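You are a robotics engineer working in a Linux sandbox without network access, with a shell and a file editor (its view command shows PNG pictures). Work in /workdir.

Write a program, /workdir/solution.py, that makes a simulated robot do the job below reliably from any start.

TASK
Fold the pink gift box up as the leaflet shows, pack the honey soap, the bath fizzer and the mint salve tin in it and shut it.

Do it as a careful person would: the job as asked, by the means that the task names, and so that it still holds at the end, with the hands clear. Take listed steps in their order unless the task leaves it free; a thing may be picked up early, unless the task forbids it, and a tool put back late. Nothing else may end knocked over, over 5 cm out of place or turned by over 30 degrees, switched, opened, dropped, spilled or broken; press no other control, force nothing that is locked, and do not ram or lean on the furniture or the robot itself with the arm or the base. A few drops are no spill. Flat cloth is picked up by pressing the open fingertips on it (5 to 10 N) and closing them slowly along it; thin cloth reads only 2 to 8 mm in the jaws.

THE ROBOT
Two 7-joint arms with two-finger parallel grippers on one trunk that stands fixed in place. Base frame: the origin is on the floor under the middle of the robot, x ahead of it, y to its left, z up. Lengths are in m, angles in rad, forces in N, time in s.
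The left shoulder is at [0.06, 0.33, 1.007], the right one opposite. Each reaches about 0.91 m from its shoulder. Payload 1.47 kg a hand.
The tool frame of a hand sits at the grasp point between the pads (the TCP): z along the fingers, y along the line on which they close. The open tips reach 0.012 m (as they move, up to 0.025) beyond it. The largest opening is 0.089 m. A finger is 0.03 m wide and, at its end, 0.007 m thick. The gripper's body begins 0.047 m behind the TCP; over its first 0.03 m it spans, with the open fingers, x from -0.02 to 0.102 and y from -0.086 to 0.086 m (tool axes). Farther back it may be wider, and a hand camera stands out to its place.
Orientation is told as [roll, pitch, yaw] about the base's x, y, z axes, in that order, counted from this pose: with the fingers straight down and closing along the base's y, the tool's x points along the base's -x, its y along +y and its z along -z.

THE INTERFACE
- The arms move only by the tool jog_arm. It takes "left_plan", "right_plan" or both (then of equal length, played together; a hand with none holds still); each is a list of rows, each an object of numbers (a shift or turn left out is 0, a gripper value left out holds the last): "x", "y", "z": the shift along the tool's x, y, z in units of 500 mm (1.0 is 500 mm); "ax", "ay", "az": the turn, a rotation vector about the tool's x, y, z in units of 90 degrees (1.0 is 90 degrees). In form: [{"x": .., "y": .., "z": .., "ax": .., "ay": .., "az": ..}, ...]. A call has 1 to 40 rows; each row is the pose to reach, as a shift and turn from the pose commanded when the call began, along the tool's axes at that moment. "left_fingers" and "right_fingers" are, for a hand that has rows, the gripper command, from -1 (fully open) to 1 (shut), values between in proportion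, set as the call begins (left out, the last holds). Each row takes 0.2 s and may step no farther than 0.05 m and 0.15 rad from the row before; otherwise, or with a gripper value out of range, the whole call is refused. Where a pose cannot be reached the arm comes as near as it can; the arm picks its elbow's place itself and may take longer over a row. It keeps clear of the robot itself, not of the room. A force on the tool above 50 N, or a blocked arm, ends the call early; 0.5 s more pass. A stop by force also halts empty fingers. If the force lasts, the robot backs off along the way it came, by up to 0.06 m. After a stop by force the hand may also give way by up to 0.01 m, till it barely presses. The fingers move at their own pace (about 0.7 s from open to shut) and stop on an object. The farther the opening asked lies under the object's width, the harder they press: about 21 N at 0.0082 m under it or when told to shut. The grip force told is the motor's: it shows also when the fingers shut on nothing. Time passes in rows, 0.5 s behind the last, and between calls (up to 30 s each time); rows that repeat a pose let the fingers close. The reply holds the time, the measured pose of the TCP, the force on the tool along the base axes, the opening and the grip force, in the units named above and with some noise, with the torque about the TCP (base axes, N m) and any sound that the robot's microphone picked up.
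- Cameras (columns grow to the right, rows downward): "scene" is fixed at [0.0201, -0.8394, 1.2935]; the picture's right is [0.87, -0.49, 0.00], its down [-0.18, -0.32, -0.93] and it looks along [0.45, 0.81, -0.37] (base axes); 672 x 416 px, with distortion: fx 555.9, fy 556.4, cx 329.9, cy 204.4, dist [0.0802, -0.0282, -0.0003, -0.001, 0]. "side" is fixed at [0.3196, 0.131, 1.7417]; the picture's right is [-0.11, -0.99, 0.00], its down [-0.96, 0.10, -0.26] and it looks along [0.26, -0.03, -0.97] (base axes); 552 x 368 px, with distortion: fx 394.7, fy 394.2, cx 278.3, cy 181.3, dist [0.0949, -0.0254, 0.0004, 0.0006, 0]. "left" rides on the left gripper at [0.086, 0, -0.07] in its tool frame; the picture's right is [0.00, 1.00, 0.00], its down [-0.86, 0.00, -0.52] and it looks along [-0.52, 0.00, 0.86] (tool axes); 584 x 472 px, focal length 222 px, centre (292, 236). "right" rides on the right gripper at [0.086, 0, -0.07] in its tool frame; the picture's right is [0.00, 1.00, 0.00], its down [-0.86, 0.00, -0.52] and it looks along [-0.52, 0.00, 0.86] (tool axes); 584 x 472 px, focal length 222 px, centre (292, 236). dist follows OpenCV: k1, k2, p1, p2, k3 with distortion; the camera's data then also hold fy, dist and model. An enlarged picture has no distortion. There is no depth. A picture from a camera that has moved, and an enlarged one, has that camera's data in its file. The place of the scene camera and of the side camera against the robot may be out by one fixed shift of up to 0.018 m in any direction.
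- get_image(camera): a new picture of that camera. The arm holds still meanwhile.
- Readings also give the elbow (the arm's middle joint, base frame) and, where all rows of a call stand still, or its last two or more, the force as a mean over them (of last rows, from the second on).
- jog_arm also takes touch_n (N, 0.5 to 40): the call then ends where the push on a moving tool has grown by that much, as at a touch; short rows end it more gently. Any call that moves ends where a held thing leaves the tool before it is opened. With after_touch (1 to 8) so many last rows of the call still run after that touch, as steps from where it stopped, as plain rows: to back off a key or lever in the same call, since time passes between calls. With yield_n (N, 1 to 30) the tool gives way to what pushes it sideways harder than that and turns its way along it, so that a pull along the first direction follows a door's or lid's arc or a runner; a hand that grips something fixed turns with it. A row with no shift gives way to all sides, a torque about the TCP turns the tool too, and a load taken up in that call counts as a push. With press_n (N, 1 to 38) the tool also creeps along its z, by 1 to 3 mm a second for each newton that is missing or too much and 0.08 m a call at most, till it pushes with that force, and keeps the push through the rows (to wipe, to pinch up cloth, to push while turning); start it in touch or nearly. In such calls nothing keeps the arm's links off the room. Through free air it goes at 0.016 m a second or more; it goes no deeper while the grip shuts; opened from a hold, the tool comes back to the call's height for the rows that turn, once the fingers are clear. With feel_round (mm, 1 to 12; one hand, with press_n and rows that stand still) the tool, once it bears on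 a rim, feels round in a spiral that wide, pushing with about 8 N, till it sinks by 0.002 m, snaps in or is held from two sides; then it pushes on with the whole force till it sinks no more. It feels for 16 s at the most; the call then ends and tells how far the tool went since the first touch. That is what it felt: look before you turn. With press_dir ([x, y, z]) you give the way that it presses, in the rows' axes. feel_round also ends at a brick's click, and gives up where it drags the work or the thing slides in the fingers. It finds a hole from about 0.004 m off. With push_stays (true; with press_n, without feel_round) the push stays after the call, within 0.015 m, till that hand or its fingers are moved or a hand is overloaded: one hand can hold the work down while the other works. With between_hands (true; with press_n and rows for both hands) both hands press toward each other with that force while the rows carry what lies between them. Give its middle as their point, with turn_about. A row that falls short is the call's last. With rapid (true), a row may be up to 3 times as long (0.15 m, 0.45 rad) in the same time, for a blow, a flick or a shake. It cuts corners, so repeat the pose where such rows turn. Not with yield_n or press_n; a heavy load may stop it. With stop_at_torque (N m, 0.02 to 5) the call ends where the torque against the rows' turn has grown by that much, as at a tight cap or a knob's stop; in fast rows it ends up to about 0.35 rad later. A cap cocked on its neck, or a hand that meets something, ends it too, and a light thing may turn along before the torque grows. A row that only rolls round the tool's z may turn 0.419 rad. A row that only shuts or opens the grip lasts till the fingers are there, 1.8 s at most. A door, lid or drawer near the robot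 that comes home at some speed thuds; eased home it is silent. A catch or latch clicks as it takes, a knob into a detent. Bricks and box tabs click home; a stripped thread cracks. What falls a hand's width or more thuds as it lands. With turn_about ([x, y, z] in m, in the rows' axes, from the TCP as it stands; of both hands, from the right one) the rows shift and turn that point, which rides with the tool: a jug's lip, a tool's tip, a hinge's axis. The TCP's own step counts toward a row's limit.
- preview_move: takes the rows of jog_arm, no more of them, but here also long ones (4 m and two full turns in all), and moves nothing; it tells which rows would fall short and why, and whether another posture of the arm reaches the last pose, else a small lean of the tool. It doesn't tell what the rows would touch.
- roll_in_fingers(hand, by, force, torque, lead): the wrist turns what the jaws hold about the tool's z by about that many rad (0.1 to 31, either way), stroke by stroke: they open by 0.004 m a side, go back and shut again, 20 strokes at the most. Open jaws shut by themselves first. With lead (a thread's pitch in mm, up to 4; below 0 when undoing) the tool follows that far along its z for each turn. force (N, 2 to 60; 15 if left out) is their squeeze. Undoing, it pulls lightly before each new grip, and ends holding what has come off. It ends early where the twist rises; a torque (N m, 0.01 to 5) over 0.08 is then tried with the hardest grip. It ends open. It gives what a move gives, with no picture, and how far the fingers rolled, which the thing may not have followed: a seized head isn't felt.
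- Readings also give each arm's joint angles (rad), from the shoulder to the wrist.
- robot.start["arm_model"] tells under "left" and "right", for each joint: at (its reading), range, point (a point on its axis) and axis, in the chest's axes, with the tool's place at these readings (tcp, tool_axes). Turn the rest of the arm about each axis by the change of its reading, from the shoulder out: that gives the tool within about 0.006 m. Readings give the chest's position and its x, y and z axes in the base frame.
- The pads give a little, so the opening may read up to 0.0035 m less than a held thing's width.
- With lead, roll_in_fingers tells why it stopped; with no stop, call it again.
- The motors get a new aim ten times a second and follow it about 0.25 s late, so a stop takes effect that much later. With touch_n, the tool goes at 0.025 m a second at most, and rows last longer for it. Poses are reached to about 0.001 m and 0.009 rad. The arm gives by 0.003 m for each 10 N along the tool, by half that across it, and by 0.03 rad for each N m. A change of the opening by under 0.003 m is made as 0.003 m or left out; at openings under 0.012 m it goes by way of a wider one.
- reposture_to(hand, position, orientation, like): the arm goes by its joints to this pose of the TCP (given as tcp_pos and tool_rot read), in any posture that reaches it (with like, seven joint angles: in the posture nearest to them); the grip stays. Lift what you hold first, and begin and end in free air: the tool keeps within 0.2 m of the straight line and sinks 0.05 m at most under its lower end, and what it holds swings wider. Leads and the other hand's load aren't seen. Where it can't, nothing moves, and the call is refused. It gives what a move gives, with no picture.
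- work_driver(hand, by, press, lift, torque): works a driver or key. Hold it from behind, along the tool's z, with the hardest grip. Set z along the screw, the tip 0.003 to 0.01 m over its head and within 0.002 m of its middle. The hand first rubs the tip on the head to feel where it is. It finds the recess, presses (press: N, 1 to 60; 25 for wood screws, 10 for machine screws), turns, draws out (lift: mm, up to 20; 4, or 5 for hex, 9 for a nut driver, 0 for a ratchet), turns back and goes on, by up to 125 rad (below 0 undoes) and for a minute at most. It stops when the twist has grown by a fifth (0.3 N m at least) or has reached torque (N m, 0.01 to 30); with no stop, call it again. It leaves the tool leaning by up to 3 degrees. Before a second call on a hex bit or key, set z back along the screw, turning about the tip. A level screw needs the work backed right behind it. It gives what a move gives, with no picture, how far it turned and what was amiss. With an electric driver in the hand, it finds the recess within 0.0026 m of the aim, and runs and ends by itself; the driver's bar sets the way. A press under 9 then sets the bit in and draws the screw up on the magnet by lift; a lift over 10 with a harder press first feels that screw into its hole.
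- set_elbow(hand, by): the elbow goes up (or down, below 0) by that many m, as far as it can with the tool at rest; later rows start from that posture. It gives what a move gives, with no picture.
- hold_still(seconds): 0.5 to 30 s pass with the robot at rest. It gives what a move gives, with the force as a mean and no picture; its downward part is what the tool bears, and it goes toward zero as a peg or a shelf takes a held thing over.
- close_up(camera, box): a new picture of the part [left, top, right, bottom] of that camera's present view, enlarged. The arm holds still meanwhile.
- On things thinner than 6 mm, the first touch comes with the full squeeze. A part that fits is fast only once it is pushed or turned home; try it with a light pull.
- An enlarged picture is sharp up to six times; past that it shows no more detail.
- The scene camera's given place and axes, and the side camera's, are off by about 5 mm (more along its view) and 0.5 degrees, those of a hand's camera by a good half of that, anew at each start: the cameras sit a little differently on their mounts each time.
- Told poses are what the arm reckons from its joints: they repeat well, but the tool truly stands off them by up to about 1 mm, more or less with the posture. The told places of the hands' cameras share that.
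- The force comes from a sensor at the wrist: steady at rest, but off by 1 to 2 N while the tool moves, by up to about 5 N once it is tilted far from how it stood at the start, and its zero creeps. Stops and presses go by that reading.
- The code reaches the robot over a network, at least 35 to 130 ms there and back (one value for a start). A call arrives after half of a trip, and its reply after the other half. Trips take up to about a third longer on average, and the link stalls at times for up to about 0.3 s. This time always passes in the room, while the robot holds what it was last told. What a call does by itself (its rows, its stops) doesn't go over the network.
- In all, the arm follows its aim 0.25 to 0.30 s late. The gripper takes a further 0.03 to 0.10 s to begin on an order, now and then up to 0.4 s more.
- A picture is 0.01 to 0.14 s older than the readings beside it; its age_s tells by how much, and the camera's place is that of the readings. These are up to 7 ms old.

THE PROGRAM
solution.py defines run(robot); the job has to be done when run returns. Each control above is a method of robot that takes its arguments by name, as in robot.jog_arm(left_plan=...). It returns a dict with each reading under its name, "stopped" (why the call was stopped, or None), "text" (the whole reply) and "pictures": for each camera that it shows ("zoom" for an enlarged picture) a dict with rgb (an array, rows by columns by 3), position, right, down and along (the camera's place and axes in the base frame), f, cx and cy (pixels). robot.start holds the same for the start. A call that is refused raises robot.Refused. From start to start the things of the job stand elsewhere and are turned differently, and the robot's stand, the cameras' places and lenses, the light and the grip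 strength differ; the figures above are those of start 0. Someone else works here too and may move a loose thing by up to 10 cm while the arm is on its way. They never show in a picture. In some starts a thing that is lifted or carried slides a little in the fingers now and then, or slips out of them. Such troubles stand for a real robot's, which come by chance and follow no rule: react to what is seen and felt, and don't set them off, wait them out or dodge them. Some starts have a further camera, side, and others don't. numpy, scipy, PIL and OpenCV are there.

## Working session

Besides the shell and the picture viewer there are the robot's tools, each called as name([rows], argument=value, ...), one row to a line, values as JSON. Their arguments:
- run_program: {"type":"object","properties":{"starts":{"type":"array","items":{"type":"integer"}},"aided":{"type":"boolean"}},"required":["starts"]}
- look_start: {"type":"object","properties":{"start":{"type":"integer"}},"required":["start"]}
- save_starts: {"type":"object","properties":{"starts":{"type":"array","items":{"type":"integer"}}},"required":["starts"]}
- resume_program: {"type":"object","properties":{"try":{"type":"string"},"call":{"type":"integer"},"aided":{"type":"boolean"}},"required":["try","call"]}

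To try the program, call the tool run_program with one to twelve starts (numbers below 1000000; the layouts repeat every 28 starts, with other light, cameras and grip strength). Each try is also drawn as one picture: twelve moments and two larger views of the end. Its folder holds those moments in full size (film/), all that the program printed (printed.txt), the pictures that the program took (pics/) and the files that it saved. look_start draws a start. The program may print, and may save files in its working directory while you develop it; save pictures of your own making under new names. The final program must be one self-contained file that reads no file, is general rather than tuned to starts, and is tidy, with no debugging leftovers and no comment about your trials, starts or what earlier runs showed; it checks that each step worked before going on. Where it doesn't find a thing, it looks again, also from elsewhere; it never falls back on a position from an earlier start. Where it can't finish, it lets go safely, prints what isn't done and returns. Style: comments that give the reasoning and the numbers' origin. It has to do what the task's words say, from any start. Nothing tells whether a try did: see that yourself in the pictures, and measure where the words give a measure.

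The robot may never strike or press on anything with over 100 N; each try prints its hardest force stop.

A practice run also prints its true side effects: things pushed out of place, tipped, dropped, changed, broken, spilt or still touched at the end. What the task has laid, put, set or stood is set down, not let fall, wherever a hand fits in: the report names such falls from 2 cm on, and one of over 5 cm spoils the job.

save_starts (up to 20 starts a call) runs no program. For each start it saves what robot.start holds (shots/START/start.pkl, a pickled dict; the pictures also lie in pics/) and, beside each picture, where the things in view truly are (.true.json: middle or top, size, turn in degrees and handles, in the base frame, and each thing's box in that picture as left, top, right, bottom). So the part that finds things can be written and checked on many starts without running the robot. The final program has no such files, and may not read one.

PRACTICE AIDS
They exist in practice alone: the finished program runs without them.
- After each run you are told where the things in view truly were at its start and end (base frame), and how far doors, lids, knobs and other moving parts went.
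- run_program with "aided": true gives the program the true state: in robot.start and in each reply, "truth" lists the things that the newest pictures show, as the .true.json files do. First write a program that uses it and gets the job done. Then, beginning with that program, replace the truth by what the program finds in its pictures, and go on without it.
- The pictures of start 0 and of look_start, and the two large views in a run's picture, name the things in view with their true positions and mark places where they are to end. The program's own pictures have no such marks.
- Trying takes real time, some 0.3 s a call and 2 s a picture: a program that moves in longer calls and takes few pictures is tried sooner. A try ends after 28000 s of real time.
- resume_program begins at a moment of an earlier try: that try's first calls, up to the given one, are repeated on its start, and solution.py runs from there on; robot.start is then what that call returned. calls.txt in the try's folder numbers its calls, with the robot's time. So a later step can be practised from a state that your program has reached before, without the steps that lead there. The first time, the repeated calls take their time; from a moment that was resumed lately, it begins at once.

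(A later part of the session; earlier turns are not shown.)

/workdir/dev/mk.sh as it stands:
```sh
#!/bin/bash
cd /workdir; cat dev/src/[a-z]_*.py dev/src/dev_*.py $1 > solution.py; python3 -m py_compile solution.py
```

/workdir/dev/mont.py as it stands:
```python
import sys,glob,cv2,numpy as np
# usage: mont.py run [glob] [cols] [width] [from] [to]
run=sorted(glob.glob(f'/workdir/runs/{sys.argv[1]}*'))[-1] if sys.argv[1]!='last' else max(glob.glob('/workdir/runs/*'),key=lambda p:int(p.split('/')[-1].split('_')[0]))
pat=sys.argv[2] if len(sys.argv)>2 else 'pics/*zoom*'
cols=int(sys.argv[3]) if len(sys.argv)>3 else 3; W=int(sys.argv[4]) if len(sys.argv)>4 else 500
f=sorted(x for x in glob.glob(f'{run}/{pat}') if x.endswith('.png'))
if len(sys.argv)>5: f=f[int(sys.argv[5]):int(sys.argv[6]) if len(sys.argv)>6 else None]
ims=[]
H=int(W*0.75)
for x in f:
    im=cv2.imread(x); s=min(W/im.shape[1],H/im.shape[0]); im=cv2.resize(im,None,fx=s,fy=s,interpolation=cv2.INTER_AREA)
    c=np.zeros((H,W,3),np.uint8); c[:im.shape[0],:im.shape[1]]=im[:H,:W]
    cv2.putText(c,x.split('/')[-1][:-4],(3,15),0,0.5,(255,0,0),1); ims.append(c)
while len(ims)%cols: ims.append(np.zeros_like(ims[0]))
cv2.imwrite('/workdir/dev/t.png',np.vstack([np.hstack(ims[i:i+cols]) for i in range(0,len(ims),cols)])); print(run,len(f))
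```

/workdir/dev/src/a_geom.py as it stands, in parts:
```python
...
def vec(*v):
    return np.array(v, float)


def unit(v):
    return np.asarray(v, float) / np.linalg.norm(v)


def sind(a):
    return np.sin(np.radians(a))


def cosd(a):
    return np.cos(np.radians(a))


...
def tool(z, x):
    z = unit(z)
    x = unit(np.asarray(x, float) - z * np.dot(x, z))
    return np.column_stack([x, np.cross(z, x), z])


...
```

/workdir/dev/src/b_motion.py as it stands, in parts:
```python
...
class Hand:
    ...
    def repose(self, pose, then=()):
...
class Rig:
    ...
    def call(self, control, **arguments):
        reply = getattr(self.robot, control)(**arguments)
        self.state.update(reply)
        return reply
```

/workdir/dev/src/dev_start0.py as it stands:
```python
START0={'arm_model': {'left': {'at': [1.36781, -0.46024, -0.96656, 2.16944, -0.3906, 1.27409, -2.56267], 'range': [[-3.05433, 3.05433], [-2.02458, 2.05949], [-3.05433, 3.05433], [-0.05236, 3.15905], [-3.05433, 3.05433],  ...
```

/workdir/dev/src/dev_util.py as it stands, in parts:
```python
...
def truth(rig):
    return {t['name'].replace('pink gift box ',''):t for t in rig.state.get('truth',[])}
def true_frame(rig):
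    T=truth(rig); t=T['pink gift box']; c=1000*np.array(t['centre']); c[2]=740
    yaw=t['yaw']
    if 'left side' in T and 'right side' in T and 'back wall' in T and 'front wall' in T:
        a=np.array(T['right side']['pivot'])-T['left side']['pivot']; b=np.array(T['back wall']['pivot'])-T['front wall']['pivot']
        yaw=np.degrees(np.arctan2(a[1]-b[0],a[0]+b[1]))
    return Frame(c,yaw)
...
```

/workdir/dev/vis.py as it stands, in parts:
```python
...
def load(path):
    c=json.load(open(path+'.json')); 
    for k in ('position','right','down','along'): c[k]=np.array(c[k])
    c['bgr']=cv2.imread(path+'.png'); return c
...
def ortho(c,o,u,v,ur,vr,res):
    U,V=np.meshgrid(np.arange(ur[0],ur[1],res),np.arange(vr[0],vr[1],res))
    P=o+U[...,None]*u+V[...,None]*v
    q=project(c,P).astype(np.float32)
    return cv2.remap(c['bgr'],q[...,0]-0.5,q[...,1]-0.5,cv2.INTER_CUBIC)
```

resume_program(try="040_start8", call=246, aided=true)

```text
start 8: the program ran to its end; ended at 717 s after 37 calls; force stops 0; side effects: none; picture: runs/041_start8/film.png
truly, at the start (base frame, m): pink gift box middle [0.537, 0.123, 0.741], turned 12.0 degrees; honey soap middle [0.546, -0.166, 0.75], turned -160.0 degrees; pink gift box inside top [0.537, 0.124, 0.743], turned 12.0 degrees; bath fizzer middle [0.775, -0.144, 0.75], turned -23.0 degrees; mint salve tin middle [0.762, -0.037, 0.749], turned -95.0 degrees; pink gift box left side middle [0.428, 0.1, 0.741], turned to 0.0 degrees (shut 90.0, open 0.0); pink gift box left back ear middle [0.407, 0.203, 0.741], turned to 0.0 degrees (shut 90.0, open 0.0); pink gift box left front ear middle [0.45, -0.005, 0.741], turned to -0.0 degrees (shut 90.0, open 0.0); pink gift box back wall middle [0.515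, 0.227, 0.741], turned to -0.0 degrees (shut 90.0, open 0.0); pink gift box left lid wing middle [0.395, 0.308, 0.741], turned to 0.0 degrees (shut 90.0, open 0.0); pink gift box inner wall middle [0.57, -0.036, 0.741], turned to 0.0 degrees (shut 90.0, open 0.0); pink gift box wall top middle [0.564, -0.009, 0.741], turned to -0.0 degrees (shut 90.0, open 0.0); pink gift box front wall middle [0.559, 0.019, 0.741], turned to -0.0 degrees (shut 90.0, open 0.0); pink gift box lid middle [0.495, 0.325, 0.741], turned to 0.0 degrees (shut 90.0, open 0.0); pink gift box right side middle [0.646, 0.145, 0.741], turned to 0.0 degrees (shut 90.0, open 0.0); pink gift box right back ear middle [0.624, 0.249, 0.741], turned to 0.0 degrees (shut 90.0, open 0.0)
truly, at the end (base frame, m): pink gift box middle [0.521, 0.104, 0.742], turned 0.0 degrees; honey soap middle [0.546, -0.166, 0.75], turned -160.0 degrees; pink gift box inside top [0.521, 0.105, 0.743], turned 0.0 degrees; bath fizzer middle [0.775, -0.144, 0.75], turned -23.0 degrees; mint salve tin middle [0.762, -0.037, 0.749], turned -95.0 degrees; pink gift box wall top middle [0.52, 0.025, 0.791], turned to 86.9 degrees (shut 90.0, open 0.0); pink gift box front wall middle [0.52, 0.022, 0.766], turned to 89.4 degrees (shut 90.0, open 0.0); pink gift box lid middle [0.521, 0.111, 0.787], turned to 94.9 degrees (shut 90.0, open 0.0); pink gift box inner wall middle [0.521, 0.029, 0.767], turned to 92.3 degrees (shut 90.0, open 0.0); pink gift box lid flap middle [0.521, 0.033, 0.764], turned to 84.8 degrees (shut 90.0, open 0.0); pink gift box right front ear middle [0.578, 0.025, 0.766], turned to 89.6 degrees (shut 90.0, open 0.0); pink gift box back wall middle [0.521, 0.186, 0.766], turned to 87.6 degrees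 (shut 90.0, open 0.0); pink gift box left back ear middle [0.462, 0.182, 0.766], turned to 89.4 degrees (shut 90.0, open 0.0); pink gift box right back ear middle [0.58, 0.182, 0.766], turned to 89.4 degrees (shut 90.0, open 0.0); pink gift box left lid wing middle [0.438, 0.109, 0.768], turned to 88.3 degrees (shut 90.0, open 0.0); pink gift box right lid wing middle [0.603, 0.108, 0.768], turned to 87.9 degrees (shut 90.0, open 0.0)
truly, parts that move: pink gift box left side turns from 90 (shut) to 0 (open) degrees: 0 at the start, 0 to 89.7 on the way, 89.7 at the end; pink gift box left back ear turns from 90 (shut) to 0 (open) degrees: 0 at the start, 0 to 90 on the way, 89.4 at the end; pink gift box left front ear turns from 90 (shut) to 0 (open) degrees: -0 at the start, -0 to -0 on the way, -0 at the end; pink gift box back wall turns from 90 (shut) to 0 (open) degrees: -0 at the start, -0 to 90.5 on the way, 87.6 at the end; pink gift box left lid wing turns from 90 (shut) to 0 (open) degrees: 0 at the start, -0.2 to 148.7 on the way, 88.3 at the end; pink gift box inner wall turns from 90 (shut) to 0 (open) degrees: 0 at the start, 0 to 93.2 on the way, 92.3 at the end; pink gift box wall top turns from 90 (shut) to 0 (open) degrees: -0 at the start, -0 to 87.4 on the way, 86.9 at the end; pink gift box front wall turns from 90 (shut) to 0 (open) degrees: -0 at the start, -0 to 89.9 on the way, 89.4 at the end
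off r 0,-78,114 F-0,-0,-0 w29.6 RS=90 LS=89 RFE=90 LBE=87 FW=89 WT=87 IW=92 FL=70 RW=88 LW=89 box=[519, 100, 741],0,0 
upright l -1,134,127 F1,1,1 w88.9 RBE=89 LBE=89 BW=83 LID=7 box=[519, 99, 742],0,0 
ajar 70 l 0,98,118 F1,1,2 w88.9 LBE=90 BW=90 LID=18 box=[520, 98, 742],0,0 
ajar 50 l 0,73,95 F1,0,3 w88.9 LID=38 box=[520, 99, 741],0,0 
ajar 35 l 0,64,75 F1,0,3 w88.9 LID=53 
ajar 22 l 0,56,70 F0,1,2 w88.9 LID=66 box=[520, 98, 741],0,0 
push -80 r -0,-103,95 F-0,-3,-0 w0.0 FL=89 
push -72 r 0,-95,92 F-1,-4,-0 w0.0 FL=102 
push -63 r 1,-87,89 F-0,-4,-0 w0.0 BW=89 LID=69 FL=108 box=[520, 104, 741],0,0 
down 19 L[0.6 1.1 0.8] r 0,-87,81 F-1,-4,1 w0.0 LID=73 FL=105 box=[520, 106, 741],0,0 
down 16 L[1.4 1.6 0.8] r 0,-88,75 F-1,-3,1 w0.0 LID=75 FL=106 
down 13 L[1.1 1.2 3.2] r -0,-91,73 F-1,-4,-1 w0.0 BW=90 FL=102 box=[521, 106, 741],0,0 
down 10 L[1.5 0.9 2.3] r 0,-93,74 F-1,-3,-0 w0.0 LID=79 FL=96 box=[521, 105, 741],0,0 
home 6 l 1,43,63 F0,0,2 w88.9 BW=88 LID=86 FL=92 box=[521, 104, 741],0,0 
home 2 l 0,42,60 F1,-0,1 w88.9 LID=90 FL=89 box=[520, 103, 741],0,0 
press l 1,41,50 F-3,-2,13 w89.7 LID=95 FL=85 box=[521, 103, 741],0,0 
up l 1,43,52 F2,-1,4 w88.9  
up l -0,42,64 F1,-0,0 w88.9  box=[521, 104, 742],0,0 
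up l 1,42,163 F1,-0,-0 w88.9  
later l 1,42,163 F1,-0,-0 w88.9  
later l 1,42,163 F0,-0,0 w88.9  
later l 1,42,163 F0,-0,-0 w88.9
```

```bash
cd /workdir
mkdir -p dev/bak && cp -r dev/src dev/bak/src_041; python3 dev/mont.py 041 'pics/*zoom*' 2 700
```

```text
/workdir/runs/041_start8 2
```

View /workdir/dev/t.png

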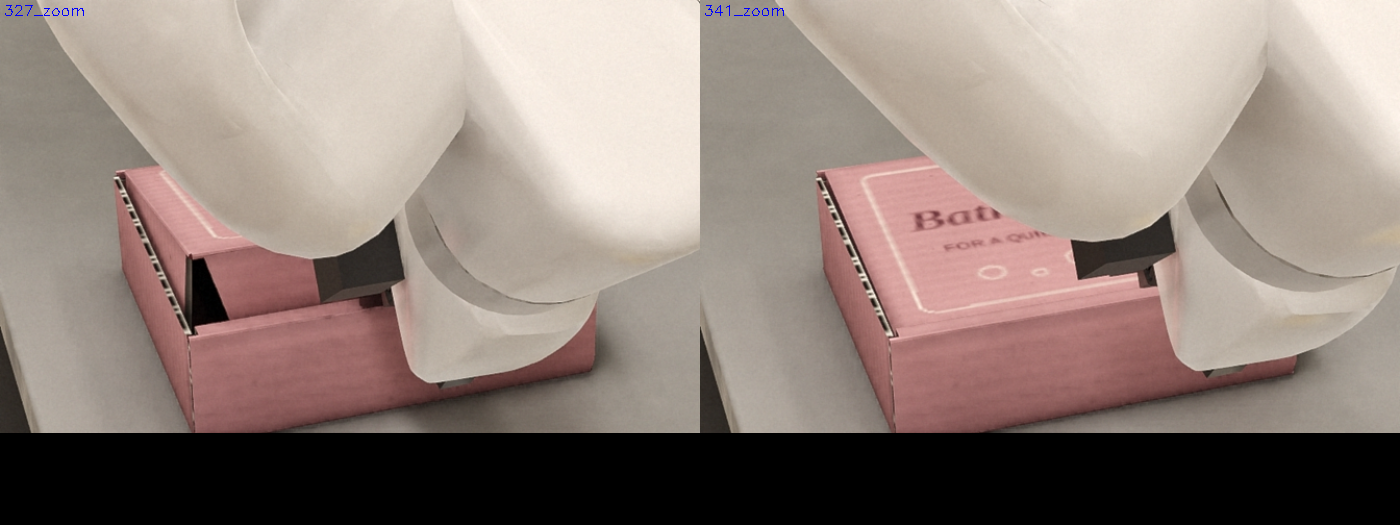

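```bash
cd /workdir && cat dev/vis.py; python3 - <<'E'
import json,glob,pickle,numpy as np
names=set()
for s in range(28):
    T={}
    for f in glob.glob(f'shots/{s}/pics/*.true.json'):
        d=json.load(open(f)); d=d['things'] if isinstance(d,dict) else d
        for t in d: T[t['name']]=t
    names|=set(T)
    st=pickle.load(open(f'shots/{s}/start.pkl','rb'))
    g=lambda n: '%4d,%4d'%tuple(1000*np.array(T[n]['centre'][:2])) if n in T else '   -,   -'
    b=T['pink gift box']
    print(s,g('pink gift box'),'%4d'%b['yaw'],'z',b['centre'][2],'| soap',g('honey soap'),'| fiz',g('bath fizzer'),'| tin',g('mint salve tin'),'|',','.join(k[:2] for k in st['pictures']),np.round(st['pictures']['scene']['position'],2))
print([n for n in names if 'pink' not in n])
print({k:v for k,v in st['pictures']['scene'].items() if k!='rgb'}); print(list(st))
E
```

```text
import json, numpy as np, cv2
def load(path):
    c=json.load(open(path+'.json')); 
    for k in ('position','right','down','along'): c[k]=np.array(c[k])
    c['bgr']=cv2.imread(path+'.png'); return c
def project(c,P):
    d=np.asarray(P)-c['position']; z=d@c['along']; x=d@c['right']/z; y=d@c['down']/z
    if 'dist' in c and c['dist'] is not None:
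        k1,k2,p1,p2,k3=c['dist']; r2=x*x+y*y; g=1+k1*r2+k2*r2*r2+k3*r2**3
        x,y=x*g+2*p1*x*y+p2*(r2+2*x*x), y*g+p1*(r2+2*y*y)+2*p2*x*y
    return np.stack([c['cx']+c['f']*x,c['cy']+c.get('fy',c['f'])*y],-1)
def ortho(c,o,u,v,ur,vr,res):
    U,V=np.meshgrid(np.arange(ur[0],ur[1],res),np.arange(vr[0],vr[1],res))
    P=o+U[...,None]*u+V[...,None]*v
    q=project(c,P).astype(np.float32)
    return cv2.remap(c['bgr'],q[...,0]-0.5,q[...,1]-0.5,cv2.INTER_CUBIC)
0  675, 370  177 z 0.741 | soap  608,-168 | fiz  828,  33 | tin  492,  53 | sc,ri,le,si [ 0.02 -0.84  1.29]
1  523,  28   48 z 0.741 | soap  464,-256 | fiz  590,-232 | tin  558,-333 | sc,ri,le,si [ 0.24 -0.85  1.11]
2  614, 183   31 z 0.741 | soap  490,-191 | fiz  809, -39 | tin  473,  11 | sc,ri,le,si [ 0.59 -0.69  1.2 ]
3  568, 190   51 z 0.741 | soap  633,-130 | fiz  541,-274 | tin  548, -64 | sc,ri,le,si [ 0.3  -0.77  1.21]
4  524, 240  -13 z 0.741 | soap  407, -45 | fiz  590, -70 | tin  454,-175 | sc,ri,le,si [ 0.28 -0.68  1.05]
5  580, 180  -21 z 0.741 | soap  601, -79 | fiz  530,-171 | tin  699,-148 | sc,ri,le,si [-0.04  0.64  1.11]
6  595, 240 -176 z 0.741 | soap  633,-139 | fiz  767,-129 | tin  770, -43 | sc,ri,le,si [0.08 0.89 1.1 ]
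7  618, 179  -19 z 0.741 | soap  438,-136 | fiz  785, -76 | tin  611,-102 | sc,ri,le,si [ 0.05 -0.61  1.07]
8  537, 123   12 z 0.741 | soap  546,-166 | fiz  775,-144 | tin  762, -37 | sc,ri,le,si [ 0.3  -0.66  1.19]
9  678, 324   33 z 0.741 | soap  589,-122 | fiz  723,-143 | tin  620, -32 | sc,ri,le,si [ 0.12 -0.48  1.2 ]
10  523, 258   -8 z 0.741 | soap  790, -87 | fiz  522, -67 | tin  614,  27 | sc,ri,le,si [ 0.24 -0.57  1.07]
11  605, 283    8 z 0.741 | soap  596, -30 | fiz  733, -54 | tin  502,  63 | sc,ri,le,si [ 0.22 -0.54  1.15]
12  597, 195  -35 z 0.741 | soap  513, -72 | fiz  418,-231 | tin  662, -69 | sc,ri,le,si [ 0.03 -0.9   1.35]
13  635, 327   19 z 0.741 | soap  566,   1 | fiz  765, -69 | tin  644,-172 | sc,ri,le,si [0.09 0.91 1.28]
14  643,  63   34 z 0.741 | soap  585,-335 | fiz  517,-131 | tin  616,-194 | sc,ri,le,si [ 0.8  -0.91  1.05]
15  566,  34  -15 z 0.741 | soap  509,-253 | fiz  744,-252 | tin  813,-101 | sc,ri,le,si [ 0.11 -0.66  1.16]
16  566, 139   12 z 0.741 | soap  520,-140 | fiz  673,-241 | tin  627,-120 | sc,ri,le,si [ 0.97 -0.62  1.23]
17  568, 246   34 z 0.741 | soap  515,   3 | fiz  721,  29 | tin  644, -13 | sc,ri,le,si [-0.15  0.71  1.24]
18  592, 163  -23 z 0.741 | soap  675, -91 | fiz  528,-261 | tin  775,-297 | sc,ri,le,si [ 0.27 -0.75  1.23]
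19  529,  98   20 z 0.741 | soap  581,-289 | fiz  541,-165 | tin  716,-234 | sc,ri,le,si [-0.03  0.67  1.19]
20  625, 191   56 z 0.741 | soap  610,-262 | fiz  512,-127 | tin  635, -94 | sc,ri,le,si [ 0.87 -0.78  1.14]
21  644, 172  -12 z 0.741 | soap  576, -80 | fiz  717, -33 | tin  680,-135 | sc,ri,le,si [ 0.29 -0.6   1.16]
22  523,  77   44 z 0.741 | soap  507,-350 | fiz  742, -81 | tin  697,-313 | sc,ri,le,si [ 0.29 -0.85  1.25]
23  588, 177   -9 z 0.741 | soap  439, -63 | fiz  521,-196 | tin  562,-119 | sc,ri,le,si [ 0.11 -0.55  1.2 ]
24  675, 100   20 z 0.741 | soap  575,-220 | fiz  752,-244 | tin  539,-100 | sc,ri,le,si [ 0.59 -0.79  1.08]
25  512, 195  -21 z 0.741 | soap  649,-188 | fiz  480,-159 | tin  575, -91 | sc,ri,le,si [ 0.49 -0.71  1.04]
26  628,  89  -25 z 0.741 | soap  582,-148 | fiz  737,-327 | tin  810,  23 | sc,ri,le,si [ 0.57 -0.78  1.19]
27  520, 173    1 z 0.741 | soap  566,-104 | fiz  718,-147 | tin  442,-128 | sc,ri,le,si [ 0.15 -0.59  1.18]
['mint salve tin', 'honey soap', 'bath fizzer']
{'position': array([ 0.1545, -0.5889,  1.1815]), 'right': array([ 0.8708, -0.4916,  0.    ]), 'down': array([-0.1894, -0.3355, -0.9228]), 'along': array([ 0.4537,  0.8036, -0.3853]), 'f': 555.8, 'cx': 329.9, 'cy': 204.4, 'fy': 556.3, 'dist': array([ 0.0802, -0.0282, -0.0003, -0.001 ,  0.    ]), 'model': 'radial', 'age_s': 0.089}
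['stopped', 'text', 'time', 'left_tcp_pos', 'left_tool_rot', 'left_contact_force', 'left_moment', 'left_width', 'left_grasp_force', 'left_joint angles', 'left_elbow', 'right_tcp_pos', 'right_tool_rot', 'right_contact_force', 'right_moment', 'right_width', 'right_grasp_force', 'right_joint angles', 'right_elbow', 'chest position', 'chest axes', 'pictures', 'arm_model']
```

```bash
cd /workdir && python3 - <<'E'
import sys; sys.path.insert(0,'dev')
from vis import *
ims=[]
for s in range(28):
    c=load(f'shots/{s}/pics/000_side')
    im=ortho(c,np.array([0,0,.74]),np.array([0,-1,0.]),np.array([-1,0,0.]),(-.75,.6),(-1.15,-.2),0.0045)
    for x in (.4,.6,.8,1.0):
        for y in (-.4,-.2,0,.2,.4,.6): cv2.circle(im,(int((.75-y)/.0045),int((1.15-x)/.0045)),1,(255,0,0),-1)
    cv2.putText(im,str(s),(3,15),0,0.6,(0,0,255),2); ims.append(im)
ims+= [np.zeros_like(im)]*2
cv2.imwrite('dev/t.png',np.vstack([np.hstack(ims[i:i+5]) for i in range(0,30,5)]))
E
```

```text
(no output)
```

View /workdir/dev/t.png

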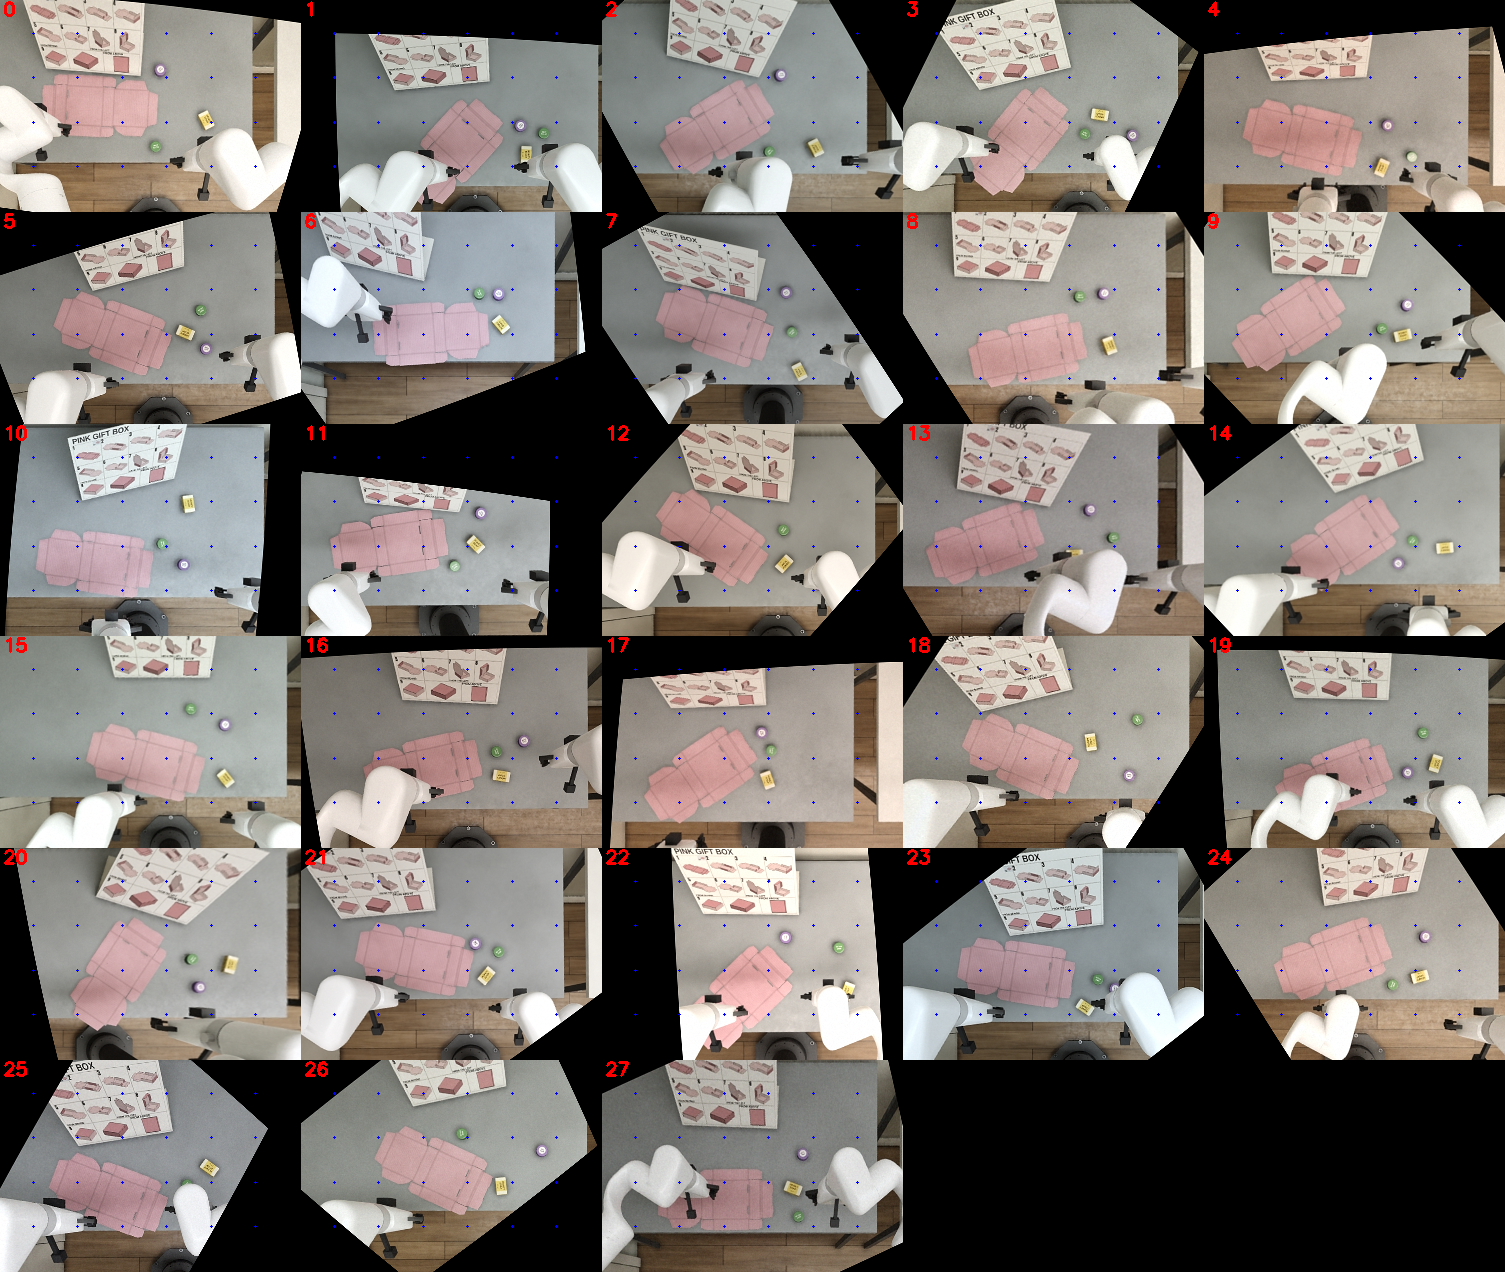

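```bash
cd /workdir
cat >> dev/src/dev_util.py <<'E'
import pickle, os
def shot(rig,hand,tag):
    r=rig.call('get_image',camera=hand.name); pic=dict(r['pictures'][hand.name])
    st={k:v for k,v in rig.state.items() if k not in ('pictures',)}
    st.setdefault('arm_model',START0['arm_model'])
    rig.nshot=getattr(rig,'nshot',0)+1
    pickle.dump((tag,hand.name,pic,st),open(f'v{rig.nshot:03d}.pkl','wb'))
E
cat > dev/e10.py <<'E'
def run(robot):
    rig=Rig(robot); L,R=rig.left,rig.right
    T0=truth(rig); B=true_frame(rig)
    cam=lambda a: vec(cosd(a),sind(a),0)
    R.repose((vec(520,-170,1100),tool(-Z,cam(90))))
    L.repose((vec(520,300,1100),tool(-Z,cam(-90))))
    shot(rig,R,'survey'); shot(rig,L,'survey')
    R.repose((vec(520,-170,1100),tool(-Z,cam(-85))))
    L.repose((vec(520,300,1100),tool(-Z,cam(85))))
    shot(rig,R,'survey'); shot(rig,L,'survey')
    L.repose((vec(420,480,1050),tool(-Z,cam(0))))
    for n in ('honey soap','bath fizzer','mint salve tin'):
        if n not in T0: continue
        p=1000*np.array(T0[n]['centre']); d=p[:2]-(60,-330); far=np.linalg.norm(d)
        p[:2]-=unit(d)*max(20,far-690)
        R.repose((vec(p[0],p[1],860),tool(-Z,vec(*d,0)))); shot(rig,R,n)
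    for h,s in ((R,-1),(L,1)):
        d=B.origin[:2]-(60,s*330); far=np.linalg.norm(d); p=B.origin[:2]-unit(d)*max(0,far-660); p[0]=min(p[0],560)
        for a in (-85,0,85):
            h.repose((vec(*p,920),tool(-Z,cam(a)))); shot(rig,h,'cal')
        h.repose((vec(420,s*400,1050),tool(-Z,cam(0))))
E
dev/mk.sh dev/e10.py
```

```text
(no output)
```

run_program(starts=[7,22,13,6], aided=true)

```text
start 7: the program ran to its end; ended at 45 s after 29 calls; force stops 0; side effects: none; picture: runs/042_start7/film.png
truly, at the start (base frame, m): pink gift box middle [0.618, 0.179, 0.741], turned -19.0 degrees; honey soap middle [0.438, -0.136, 0.75], turned 27.0 degrees; pink gift box inside top [0.619, 0.181, 0.743], turned -19.0 degrees; bath fizzer middle [0.785, -0.076, 0.75], turned -57.0 degrees; mint salve tin middle [0.611, -0.102, 0.749], turned 132.0 degrees; pink gift box left side middle [0.513, 0.215, 0.741], turned to 0.0 degrees (shut 90.0, open 0.0); pink gift box left back ear middle [0.548, 0.315, 0.741], turned to 0.0 degrees (shut 90.0, open 0.0); pink gift box left front ear middle [0.478, 0.114, 0.741], turned to -0.0 degrees (shut 90.0, open 0.0); pink gift box back wall middle [0.653, 0.279, 0.741], turned to -0.0 degrees (shut 90.0, open 0.0); pink gift box front wall middle [0.584, 0.079, 0.741], turned to -0.0 degrees (shut 90.0, open 0.0); pink gift box wall top middle [0.575, 0.052, 0.741], turned to -0.0 degrees (shut 90.0, open 0.0); pink gift box left lid wing middle [0.592, 0.411, 0.741], turned to 0.0 degrees (shut 90.0, open 0.0); pink gift box inner wall middle [0.566, 0.026, 0.741], turned to 0.0 degrees (shut 90.0, open 0.0); pink gift box lid middle [0.686, 0.375, 0.741], turned to 0.0 degrees (shut 90.0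, open 0.0); pink gift box right side middle [0.724, 0.143, 0.741], turned to 0.0 degrees (shut 90.0, open 0.0); pink gift box right back ear middle [0.758, 0.243, 0.741], turned to 0.0 degrees (shut 90.0, open 0.0)
truly, at the end (base frame, m): pink gift box middle [0.618, 0.179, 0.741], turned -19.0 degrees; honey soap middle [0.438, -0.136, 0.75], turned 27.0 degrees; pink gift box inside top [0.619, 0.181, 0.743], turned -19.0 degrees; bath fizzer middle [0.785, -0.076, 0.75], turned -57.0 degrees; mint salve tin middle [0.611, -0.102, 0.749], turned 132.0 degrees; pink gift box left back ear middle [0.548, 0.315, 0.741], turned to 0.0 degrees (shut 90.0, open 0.0); pink gift box left lid wing middle [0.592, 0.411, 0.741], turned to 0.0 degrees (shut 90.0, open 0.0); pink gift box left side middle [0.513, 0.215, 0.741], turned to 0.0 degrees (shut 90.0, open 0.0); pink gift box back wall middle [0.653, 0.279, 0.741], turned to -0.0 degrees (shut 90.0, open 0.0); pink gift box lid middle [0.686, 0.375, 0.741], turned to 0.0 degrees (shut 90.0, open 0.0); pink gift box left front ear middle [0.478, 0.114, 0.741], turned to -0.0 degrees (shut 90.0, open 0.0); pink gift box lid flap middle [0.718, 0.466, 0.741], turned to 0.0 degrees (shut 90.0, open 0.0)
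truly, parts that move: pink gift box left side turns from 90 (shut) to 0 (open) degrees: 0 at the start, 0 to 0 on the way, 0 at the end; pink gift box left back ear turns from 90 (shut) to 0 (open) degrees: 0 at the start, 0 to 0 on the way, 0 at the end; pink gift box left front ear turns from 90 (shut) to 0 (open) degrees: -0 at the start, -0 to -0 on the way, -0 at the end; pink gift box back wall turns from 90 (shut) to 0 (open) degrees: -0 at the start, -0 to -0 on the way, -0 at the end; pink gift box front wall turns from 90 (shut) to 0 (open) degrees: -0 at the start, -0 to -0 on the way, -0 at the end; pink gift box wall top turns from 90 (shut) to 0 (open) degrees: -0 at the start, -0 to -0 on the way, -0 at the end; pink gift box left lid wing turns from 90 (shut) to 0 (open) degrees: 0 at the start, 0 to 0 on the way, 0 at the end; pink gift box inner wall turns from 90 (shut) to 0 (open) degrees: 0 at the start, 0 to 0 on the way, 0 at the end

start 22: the program ran to its end; ended at 45 s after 29 calls; force stops 0; side effects: none; picture: runs/042_start22/film.png
truly, at the start (base frame, m): pink gift box middle [0.523, 0.077, 0.741], turned 44.0 degrees; honey soap middle [0.507, -0.35, 0.75], turned -22.0 degrees; pink gift box inside top [0.522, 0.078, 0.743], turned 44.0 degrees; bath fizzer middle [0.742, -0.081, 0.75], turned 164.0 degrees; mint salve tin middle [0.697, -0.313, 0.749], turned 92.0 degrees; pink gift box left front ear middle [0.518, -0.077, 0.741], turned to -0.0 degrees (shut 90.0, open 0.0); pink gift box left side middle [0.443, 0.0, 0.741], turned to 0.0 degrees (shut 90.0, open 0.0); pink gift box back wall middle [0.45, 0.154, 0.741], turned to -0.0 degrees (shut 90.0, open 0.0); pink gift box left back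 ear middle [0.37, 0.076, 0.741], turned to 0.0 degrees (shut 90.0, open 0.0); pink gift box inner wall middle [0.636, -0.039, 0.741], turned to -0.0 degrees (shut 90.0, open 0.0); pink gift box front wall middle [0.597, 0.001, 0.741], turned to -0.0 degrees (shut 90.0, open 0.0); pink gift box right side middle [0.603, 0.154, 0.741], turned to -0.0 degrees (shut 90.0, open 0.0); pink gift box wall top middle [0.617, -0.019, 0.741], turned to -0.0 degrees (shut 90.0, open 0.0); pink gift box lid middle [0.38, 0.226, 0.741], turned to -0.0 degrees (shut 90.0, open 0.0); pink gift box right back ear middle [0.53, 0.23, 0.741], turned to 0.0 degrees (shut 90.0, open 0.0); pink gift box left lid wing middle [0.305, 0.159, 0.741], turned to 0.0 degrees (shut 90.0, open 0.0)
truly, at the end (base frame, m): pink gift box middle [0.523, 0.077, 0.741], turned 44.0 degrees; honey soap middle [0.507, -0.35, 0.75], turned -22.0 degrees; pink gift box inside top [0.522, 0.078, 0.743], turned 44.0 degrees; bath fizzer middle [0.742, -0.081, 0.75], turned 164.0 degrees; mint salve tin middle [0.697, -0.313, 0.749], turned 92.0 degrees; pink gift box right lid wing middle [0.45, 0.299, 0.741], turned to 0.0 degrees (shut 90.0, open 0.0); pink gift box lid flap middle [0.313, 0.296, 0.741], turned to 0.0 degrees (shut 90.0, open 0.0); pink gift box lid middle [0.38, 0.226, 0.741], turned to -0.0 degrees (shut 90.0, open 0.0); pink gift box right back ear middle [0.53, 0.23, 0.741], turned to 0.0 degrees (shut 90.0, open 0.0); pink gift box back wall middle [0.45, 0.154, 0.741], turned to -0.0 degrees (shut 90.0, open 0.0); pink gift box left lid wing middle [0.305, 0.159, 0.741], turned to 0.0 degrees (shut 90.0, open 0.0); pink gift box right side middle [0.603, 0.154, 0.741], turned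 to -0.0 degrees (shut 90.0, open 0.0); pink gift box left back ear middle [0.37, 0.076, 0.741], turned to 0.0 degrees (shut 90.0, open 0.0)
truly, parts that move: pink gift box left front ear turns from 90 (shut) to 0 (open) degrees: -0 at the start, -0 to -0 on the way, -0 at the end; pink gift box left side turns from 90 (shut) to 0 (open) degrees: 0 at the start, 0 to 0 on the way, 0 at the end; pink gift box back wall turns from 90 (shut) to 0 (open) degrees: -0 at the start, -0 to -0 on the way, -0 at the end; pink gift box left back ear turns from 90 (shut) to 0 (open) degrees: 0 at the start, 0 to 0 on the way, 0 at the end; pink gift box inner wall turns from 90 (shut) to 0 (open) degrees: -0 at the start, -0 to -0 on the way, -0 at the end; pink gift box front wall turns from 90 (shut) to 0 (open) degrees: -0 at the start, -0 to -0 on the way, -0 at the end; pink gift box right side turns from 90 (shut) to 0 (open) degrees: -0 at the start, -0 to -0 on the way, -0 at the end; pink gift box wall top turns from 90 (shut) to 0 (open) degrees: -0 at the start, -0 to -0 on the way, -0 at the end

start 13: the program ran to its end; ended at 44 s after 29 calls; force stops 0; side effects: none; picture: runs/042_start13/film.png
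truly, at the start (base frame, m): pink gift box middle [0.635, 0.327, 0.741], turned 19.0 degrees; honey soap middle [0.566, 0.001, 0.75], turned 93.0 degrees; pink gift box inside top [0.634, 0.329, 0.743], turned 19.0 degrees; bath fizzer middle [0.765, -0.069, 0.75], turned -72.0 degrees; mint salve tin middle [0.644, -0.172, 0.749], turned -78.0 degrees; pink gift box left side middle [0.53, 0.29, 0.741], turned to 0.0 degrees (shut 90.0, open 0.0); pink gift box left front ear middle [0.566, 0.189, 0.741], turned to -0.0 degrees (shut 90.0, open 0.0); pink gift box left back ear middle [0.495, 0.39, 0.741], turned to 0.0 degrees (shut 90.0, open 0.0); pink gift box front wall middle [0.67, 0.227, 0.741], turned to -0.0 degrees (shut 90.0, open 0.0); pink gift box wall top middle [0.68, 0.2, 0.741], turned to -0.0 degrees (shut 90.0, open 0.0); pink gift box back wall middle [0.6, 0.427, 0.741], turned to -0.0 degrees (shut 90.0, open 0.0); pink gift box left lid wing middle [0.47, 0.492, 0.741], turned to 0.0 degrees (shut 90.0, open 0.0); pink gift box inner wall middle [0.689, 0.175, 0.741], turned to 0.0 degrees (shut 90.0, open 0.0); pink gift box lid middle [0.566, 0.523, 0.741], turned to 0.0 degrees (shut 90.0, open 0.0)
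truly, at the end (base frame, m): pink gift box middle [0.635, 0.327, 0.741], turned 19.0 degrees; honey soap middle [0.566, 0.001, 0.75], turned 93.0 degrees; pink gift box inside top [0.634, 0.329, 0.743], turned 19.0 degrees; bath fizzer middle [0.765, -0.069, 0.75], turned -72.0 degrees; mint salve tin middle [0.644, -0.172, 0.749], turned -78.0 degrees; pink gift box left back ear middle [0.495, 0.39, 0.741], turned to 0.0 degrees (shut 90.0, open 0.0); pink gift box left lid wing middle [0.47, 0.492, 0.741], turned to 0.0 degrees (shut 90.0, open 0.0); pink gift box left side middle [0.53, 0.29, 0.741], turned to 0.0 degrees (shut 90.0, open 0.0); pink gift box back wall middle [0.6, 0.427, 0.741], turned to -0.0 degrees (shut 90.0, open 0.0); pink gift box lid middle [0.566, 0.523, 0.741], turned to 0.0 degrees (shut 90.0, open 0.0); pink gift box lid flap middle [0.534, 0.613, 0.741], turned to 0.0 degrees (shut 90.0, open 0.0); pink gift box left front ear middle [0.566, 0.189, 0.741], turned to -0.0 degrees (shut 90.0, open 0.0); pink gift box right lid wing middle [0.66, 0.559, 0.741], turned to 0.0 degrees (shut 90.0, open 0.0); pink gift box right back ear middle [0.705, 0.464, 0.741], turned to 0.0 degrees (shut 90.0, open 0.0); pink gift box front wall middle [0.67, 0.227, 0.741], turned to -0.0 degrees (shut 90.0, open 0.0); pink gift box right side middle [0.74, 0.364, 0.741], turned to 0.0 degrees (shut 90.0, open 0.0)
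truly, parts that move: pink gift box left side turns from 90 (shut) to 0 (open) degrees: 0 at the start, 0 to 0 on the way, 0 at the end; pink gift box left front ear turns from 90 (shut) to 0 (open) degrees: -0 at the start, -0 to -0 on the way, -0 at the end; pink gift box left back ear turns from 90 (shut) to 0 (open) degrees: 0 at the start, 0 to 0 on the way, 0 at the end; pink gift box front wall turns from 90 (shut) to 0 (open) degrees: -0 at the start, -0 to -0 on the way, -0 at the end; pink gift box wall top turns from 90 (shut) to 0 (open) degrees: -0 at the start, -0 to -0 on the way, -0 at the end; pink gift box back wall turns from 90 (shut) to 0 (open) degrees: -0 at the start, -0 to -0 on the way, -0 at the end; pink gift box left lid wing turns from 90 (shut) to 0 (open) degrees: 0 at the start, 0 to 0 on the way, 0 at the end; pink gift box inner wall turns from 90 (shut) to 0 (open) degrees: 0 at the start, 0 to 0 on the way, 0 at the end

start 6: the program ran to its end; ended at 47 s after 29 calls; force stops 0; side effects: none; picture: runs/042_start6/film.png
truly, at the start (base frame, m): pink gift box middle [0.595, 0.24, 0.741], turned -176.0 degrees; honey soap middle [0.633, -0.139, 0.75], turned 40.0 degrees; pink gift box inside top [0.595, 0.238, 0.743], turned -176.0 degrees; bath fizzer middle [0.767, -0.129, 0.75], turned 71.0 degrees; mint salve tin middle [0.77, -0.043, 0.749], turned 25.0 degrees; pink gift box front wall middle [0.588, 0.346, 0.741], turned to -0.0 degrees (shut 90.0, open 0.0); pink gift box wall top middle [0.586, 0.373, 0.741], turned to -0.0 degrees (shut 90.0, open 0.0); pink gift box right front ear middle [0.477, 0.339, 0.741], turned to -0.0 degrees (shut 90.0, open 0.0); pink gift box inner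 wall middle [0.584, 0.401, 0.741], turned to 0.0 degrees (shut 90.0, open 0.0); pink gift box right side middle [0.484, 0.232, 0.741], turned to -0.0 degrees (shut 90.0, open 0.0); pink gift box left front ear middle [0.699, 0.354, 0.741], turned to -0.0 degrees (shut 90.0, open 0.0); pink gift box left side middle [0.706, 0.247, 0.741], turned to 0.0 degrees (shut 90.0, open 0.0); pink gift box back wall middle [0.602, 0.134, 0.741], turned to -0.0 degrees (shut 90.0, open 0.0); pink gift box right back ear middle [0.491, 0.127, 0.741], turned to 0.0 degrees (shut 90.0, open 0.0); pink gift box left back ear middle [0.713, 0.141, 0.741], turned to 0.0 degrees (shut 90.0, open 0.0); pink gift box lid middle [0.609, 0.033, 0.741], turned to 0.0 degrees (shut 90.0, open 0.0)
truly, at the end (base frame, m): pink gift box middle [0.595, 0.24, 0.741], turned -176.0 degrees; honey soap middle [0.633, -0.139, 0.75], turned 40.0 degrees; pink gift box inside top [0.595, 0.238, 0.743], turned -176.0 degrees; bath fizzer middle [0.767, -0.129, 0.75], turned 71.0 degrees; mint salve tin middle [0.77, -0.043, 0.749], turned 25.0 degrees; pink gift box right front ear middle [0.477, 0.339, 0.741], turned to -0.0 degrees (shut 90.0, open 0.0); pink gift box inner wall middle [0.584, 0.401, 0.741], turned to 0.0 degrees (shut 90.0, open 0.0); pink gift box wall top middle [0.586, 0.373, 0.741], turned to -0.0 degrees (shut 90.0, open 0.0); pink gift box front wall middle [0.588, 0.346, 0.741], turned to -0.0 degrees (shut 90.0, open 0.0); pink gift box right side middle [0.484, 0.232, 0.741], turned to -0.0 degrees (shut 90.0, open 0.0); pink gift box left front ear middle [0.699, 0.354, 0.741], turned to -0.0 degrees (shut 90.0, open 0.0); pink gift box right back ear middle [0.491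, 0.127, 0.741], turned to 0.0 degrees (shut 90.0, open 0.0); pink gift box back wall middle [0.602, 0.134, 0.741], turned to -0.0 degrees (shut 90.0, open 0.0); pink gift box left side middle [0.706, 0.247, 0.741], turned to 0.0 degrees (shut 90.0, open 0.0)
truly, parts that move: pink gift box front wall turns from 90 (shut) to 0 (open) degrees: -0 at the start, -0 to -0 on the way, -0 at the end; pink gift box wall top turns from 90 (shut) to 0 (open) degrees: -0 at the start, -0 to -0 on the way, -0 at the end; pink gift box right front ear turns from 90 (shut) to 0 (open) degrees: -0 at the start, -0 to -0 on the way, -0 at the end; pink gift box inner wall turns from 90 (shut) to 0 (open) degrees: 0 at the start, 0 to 0 on the way, 0 at the end; pink gift box right side turns from 90 (shut) to 0 (open) degrees: -0 at the start, -0 to -0 on the way, -0 at the end; pink gift box left front ear turns from 90 (shut) to 0 (open) degrees: -0 at the start, -0 to -0 on the way, -0 at the end; pink gift box left side turns from 90 (shut) to 0 (open) degrees: 0 at the start, 0 to 0 on the way, 0 at the end; pink gift box back wall turns from 90 (shut) to 0 (open) degrees: -0 at the start, -0 to -0 on the way, -0 at the end
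```

```bash
cd /workdir; ls runs | tail -4; ls runs/04[2-9]*7; du -sh runs; df -h /workdir | tail -1
```

```text
042_start13
042_start22
042_start6
042_start7
calls.txt
film
film.png
pics
printed.txt
solution.py
v001.pkl
v002.pkl
v003.pkl
v004.pkl
v005.pkl
v006.pkl
v007.pkl
v008.pkl
v009.pkl
v010.pkl
v011.pkl
v012.pkl
v013.pkl
298M	runs
/dev/vda        252G  1.8G   80G   3% /
```

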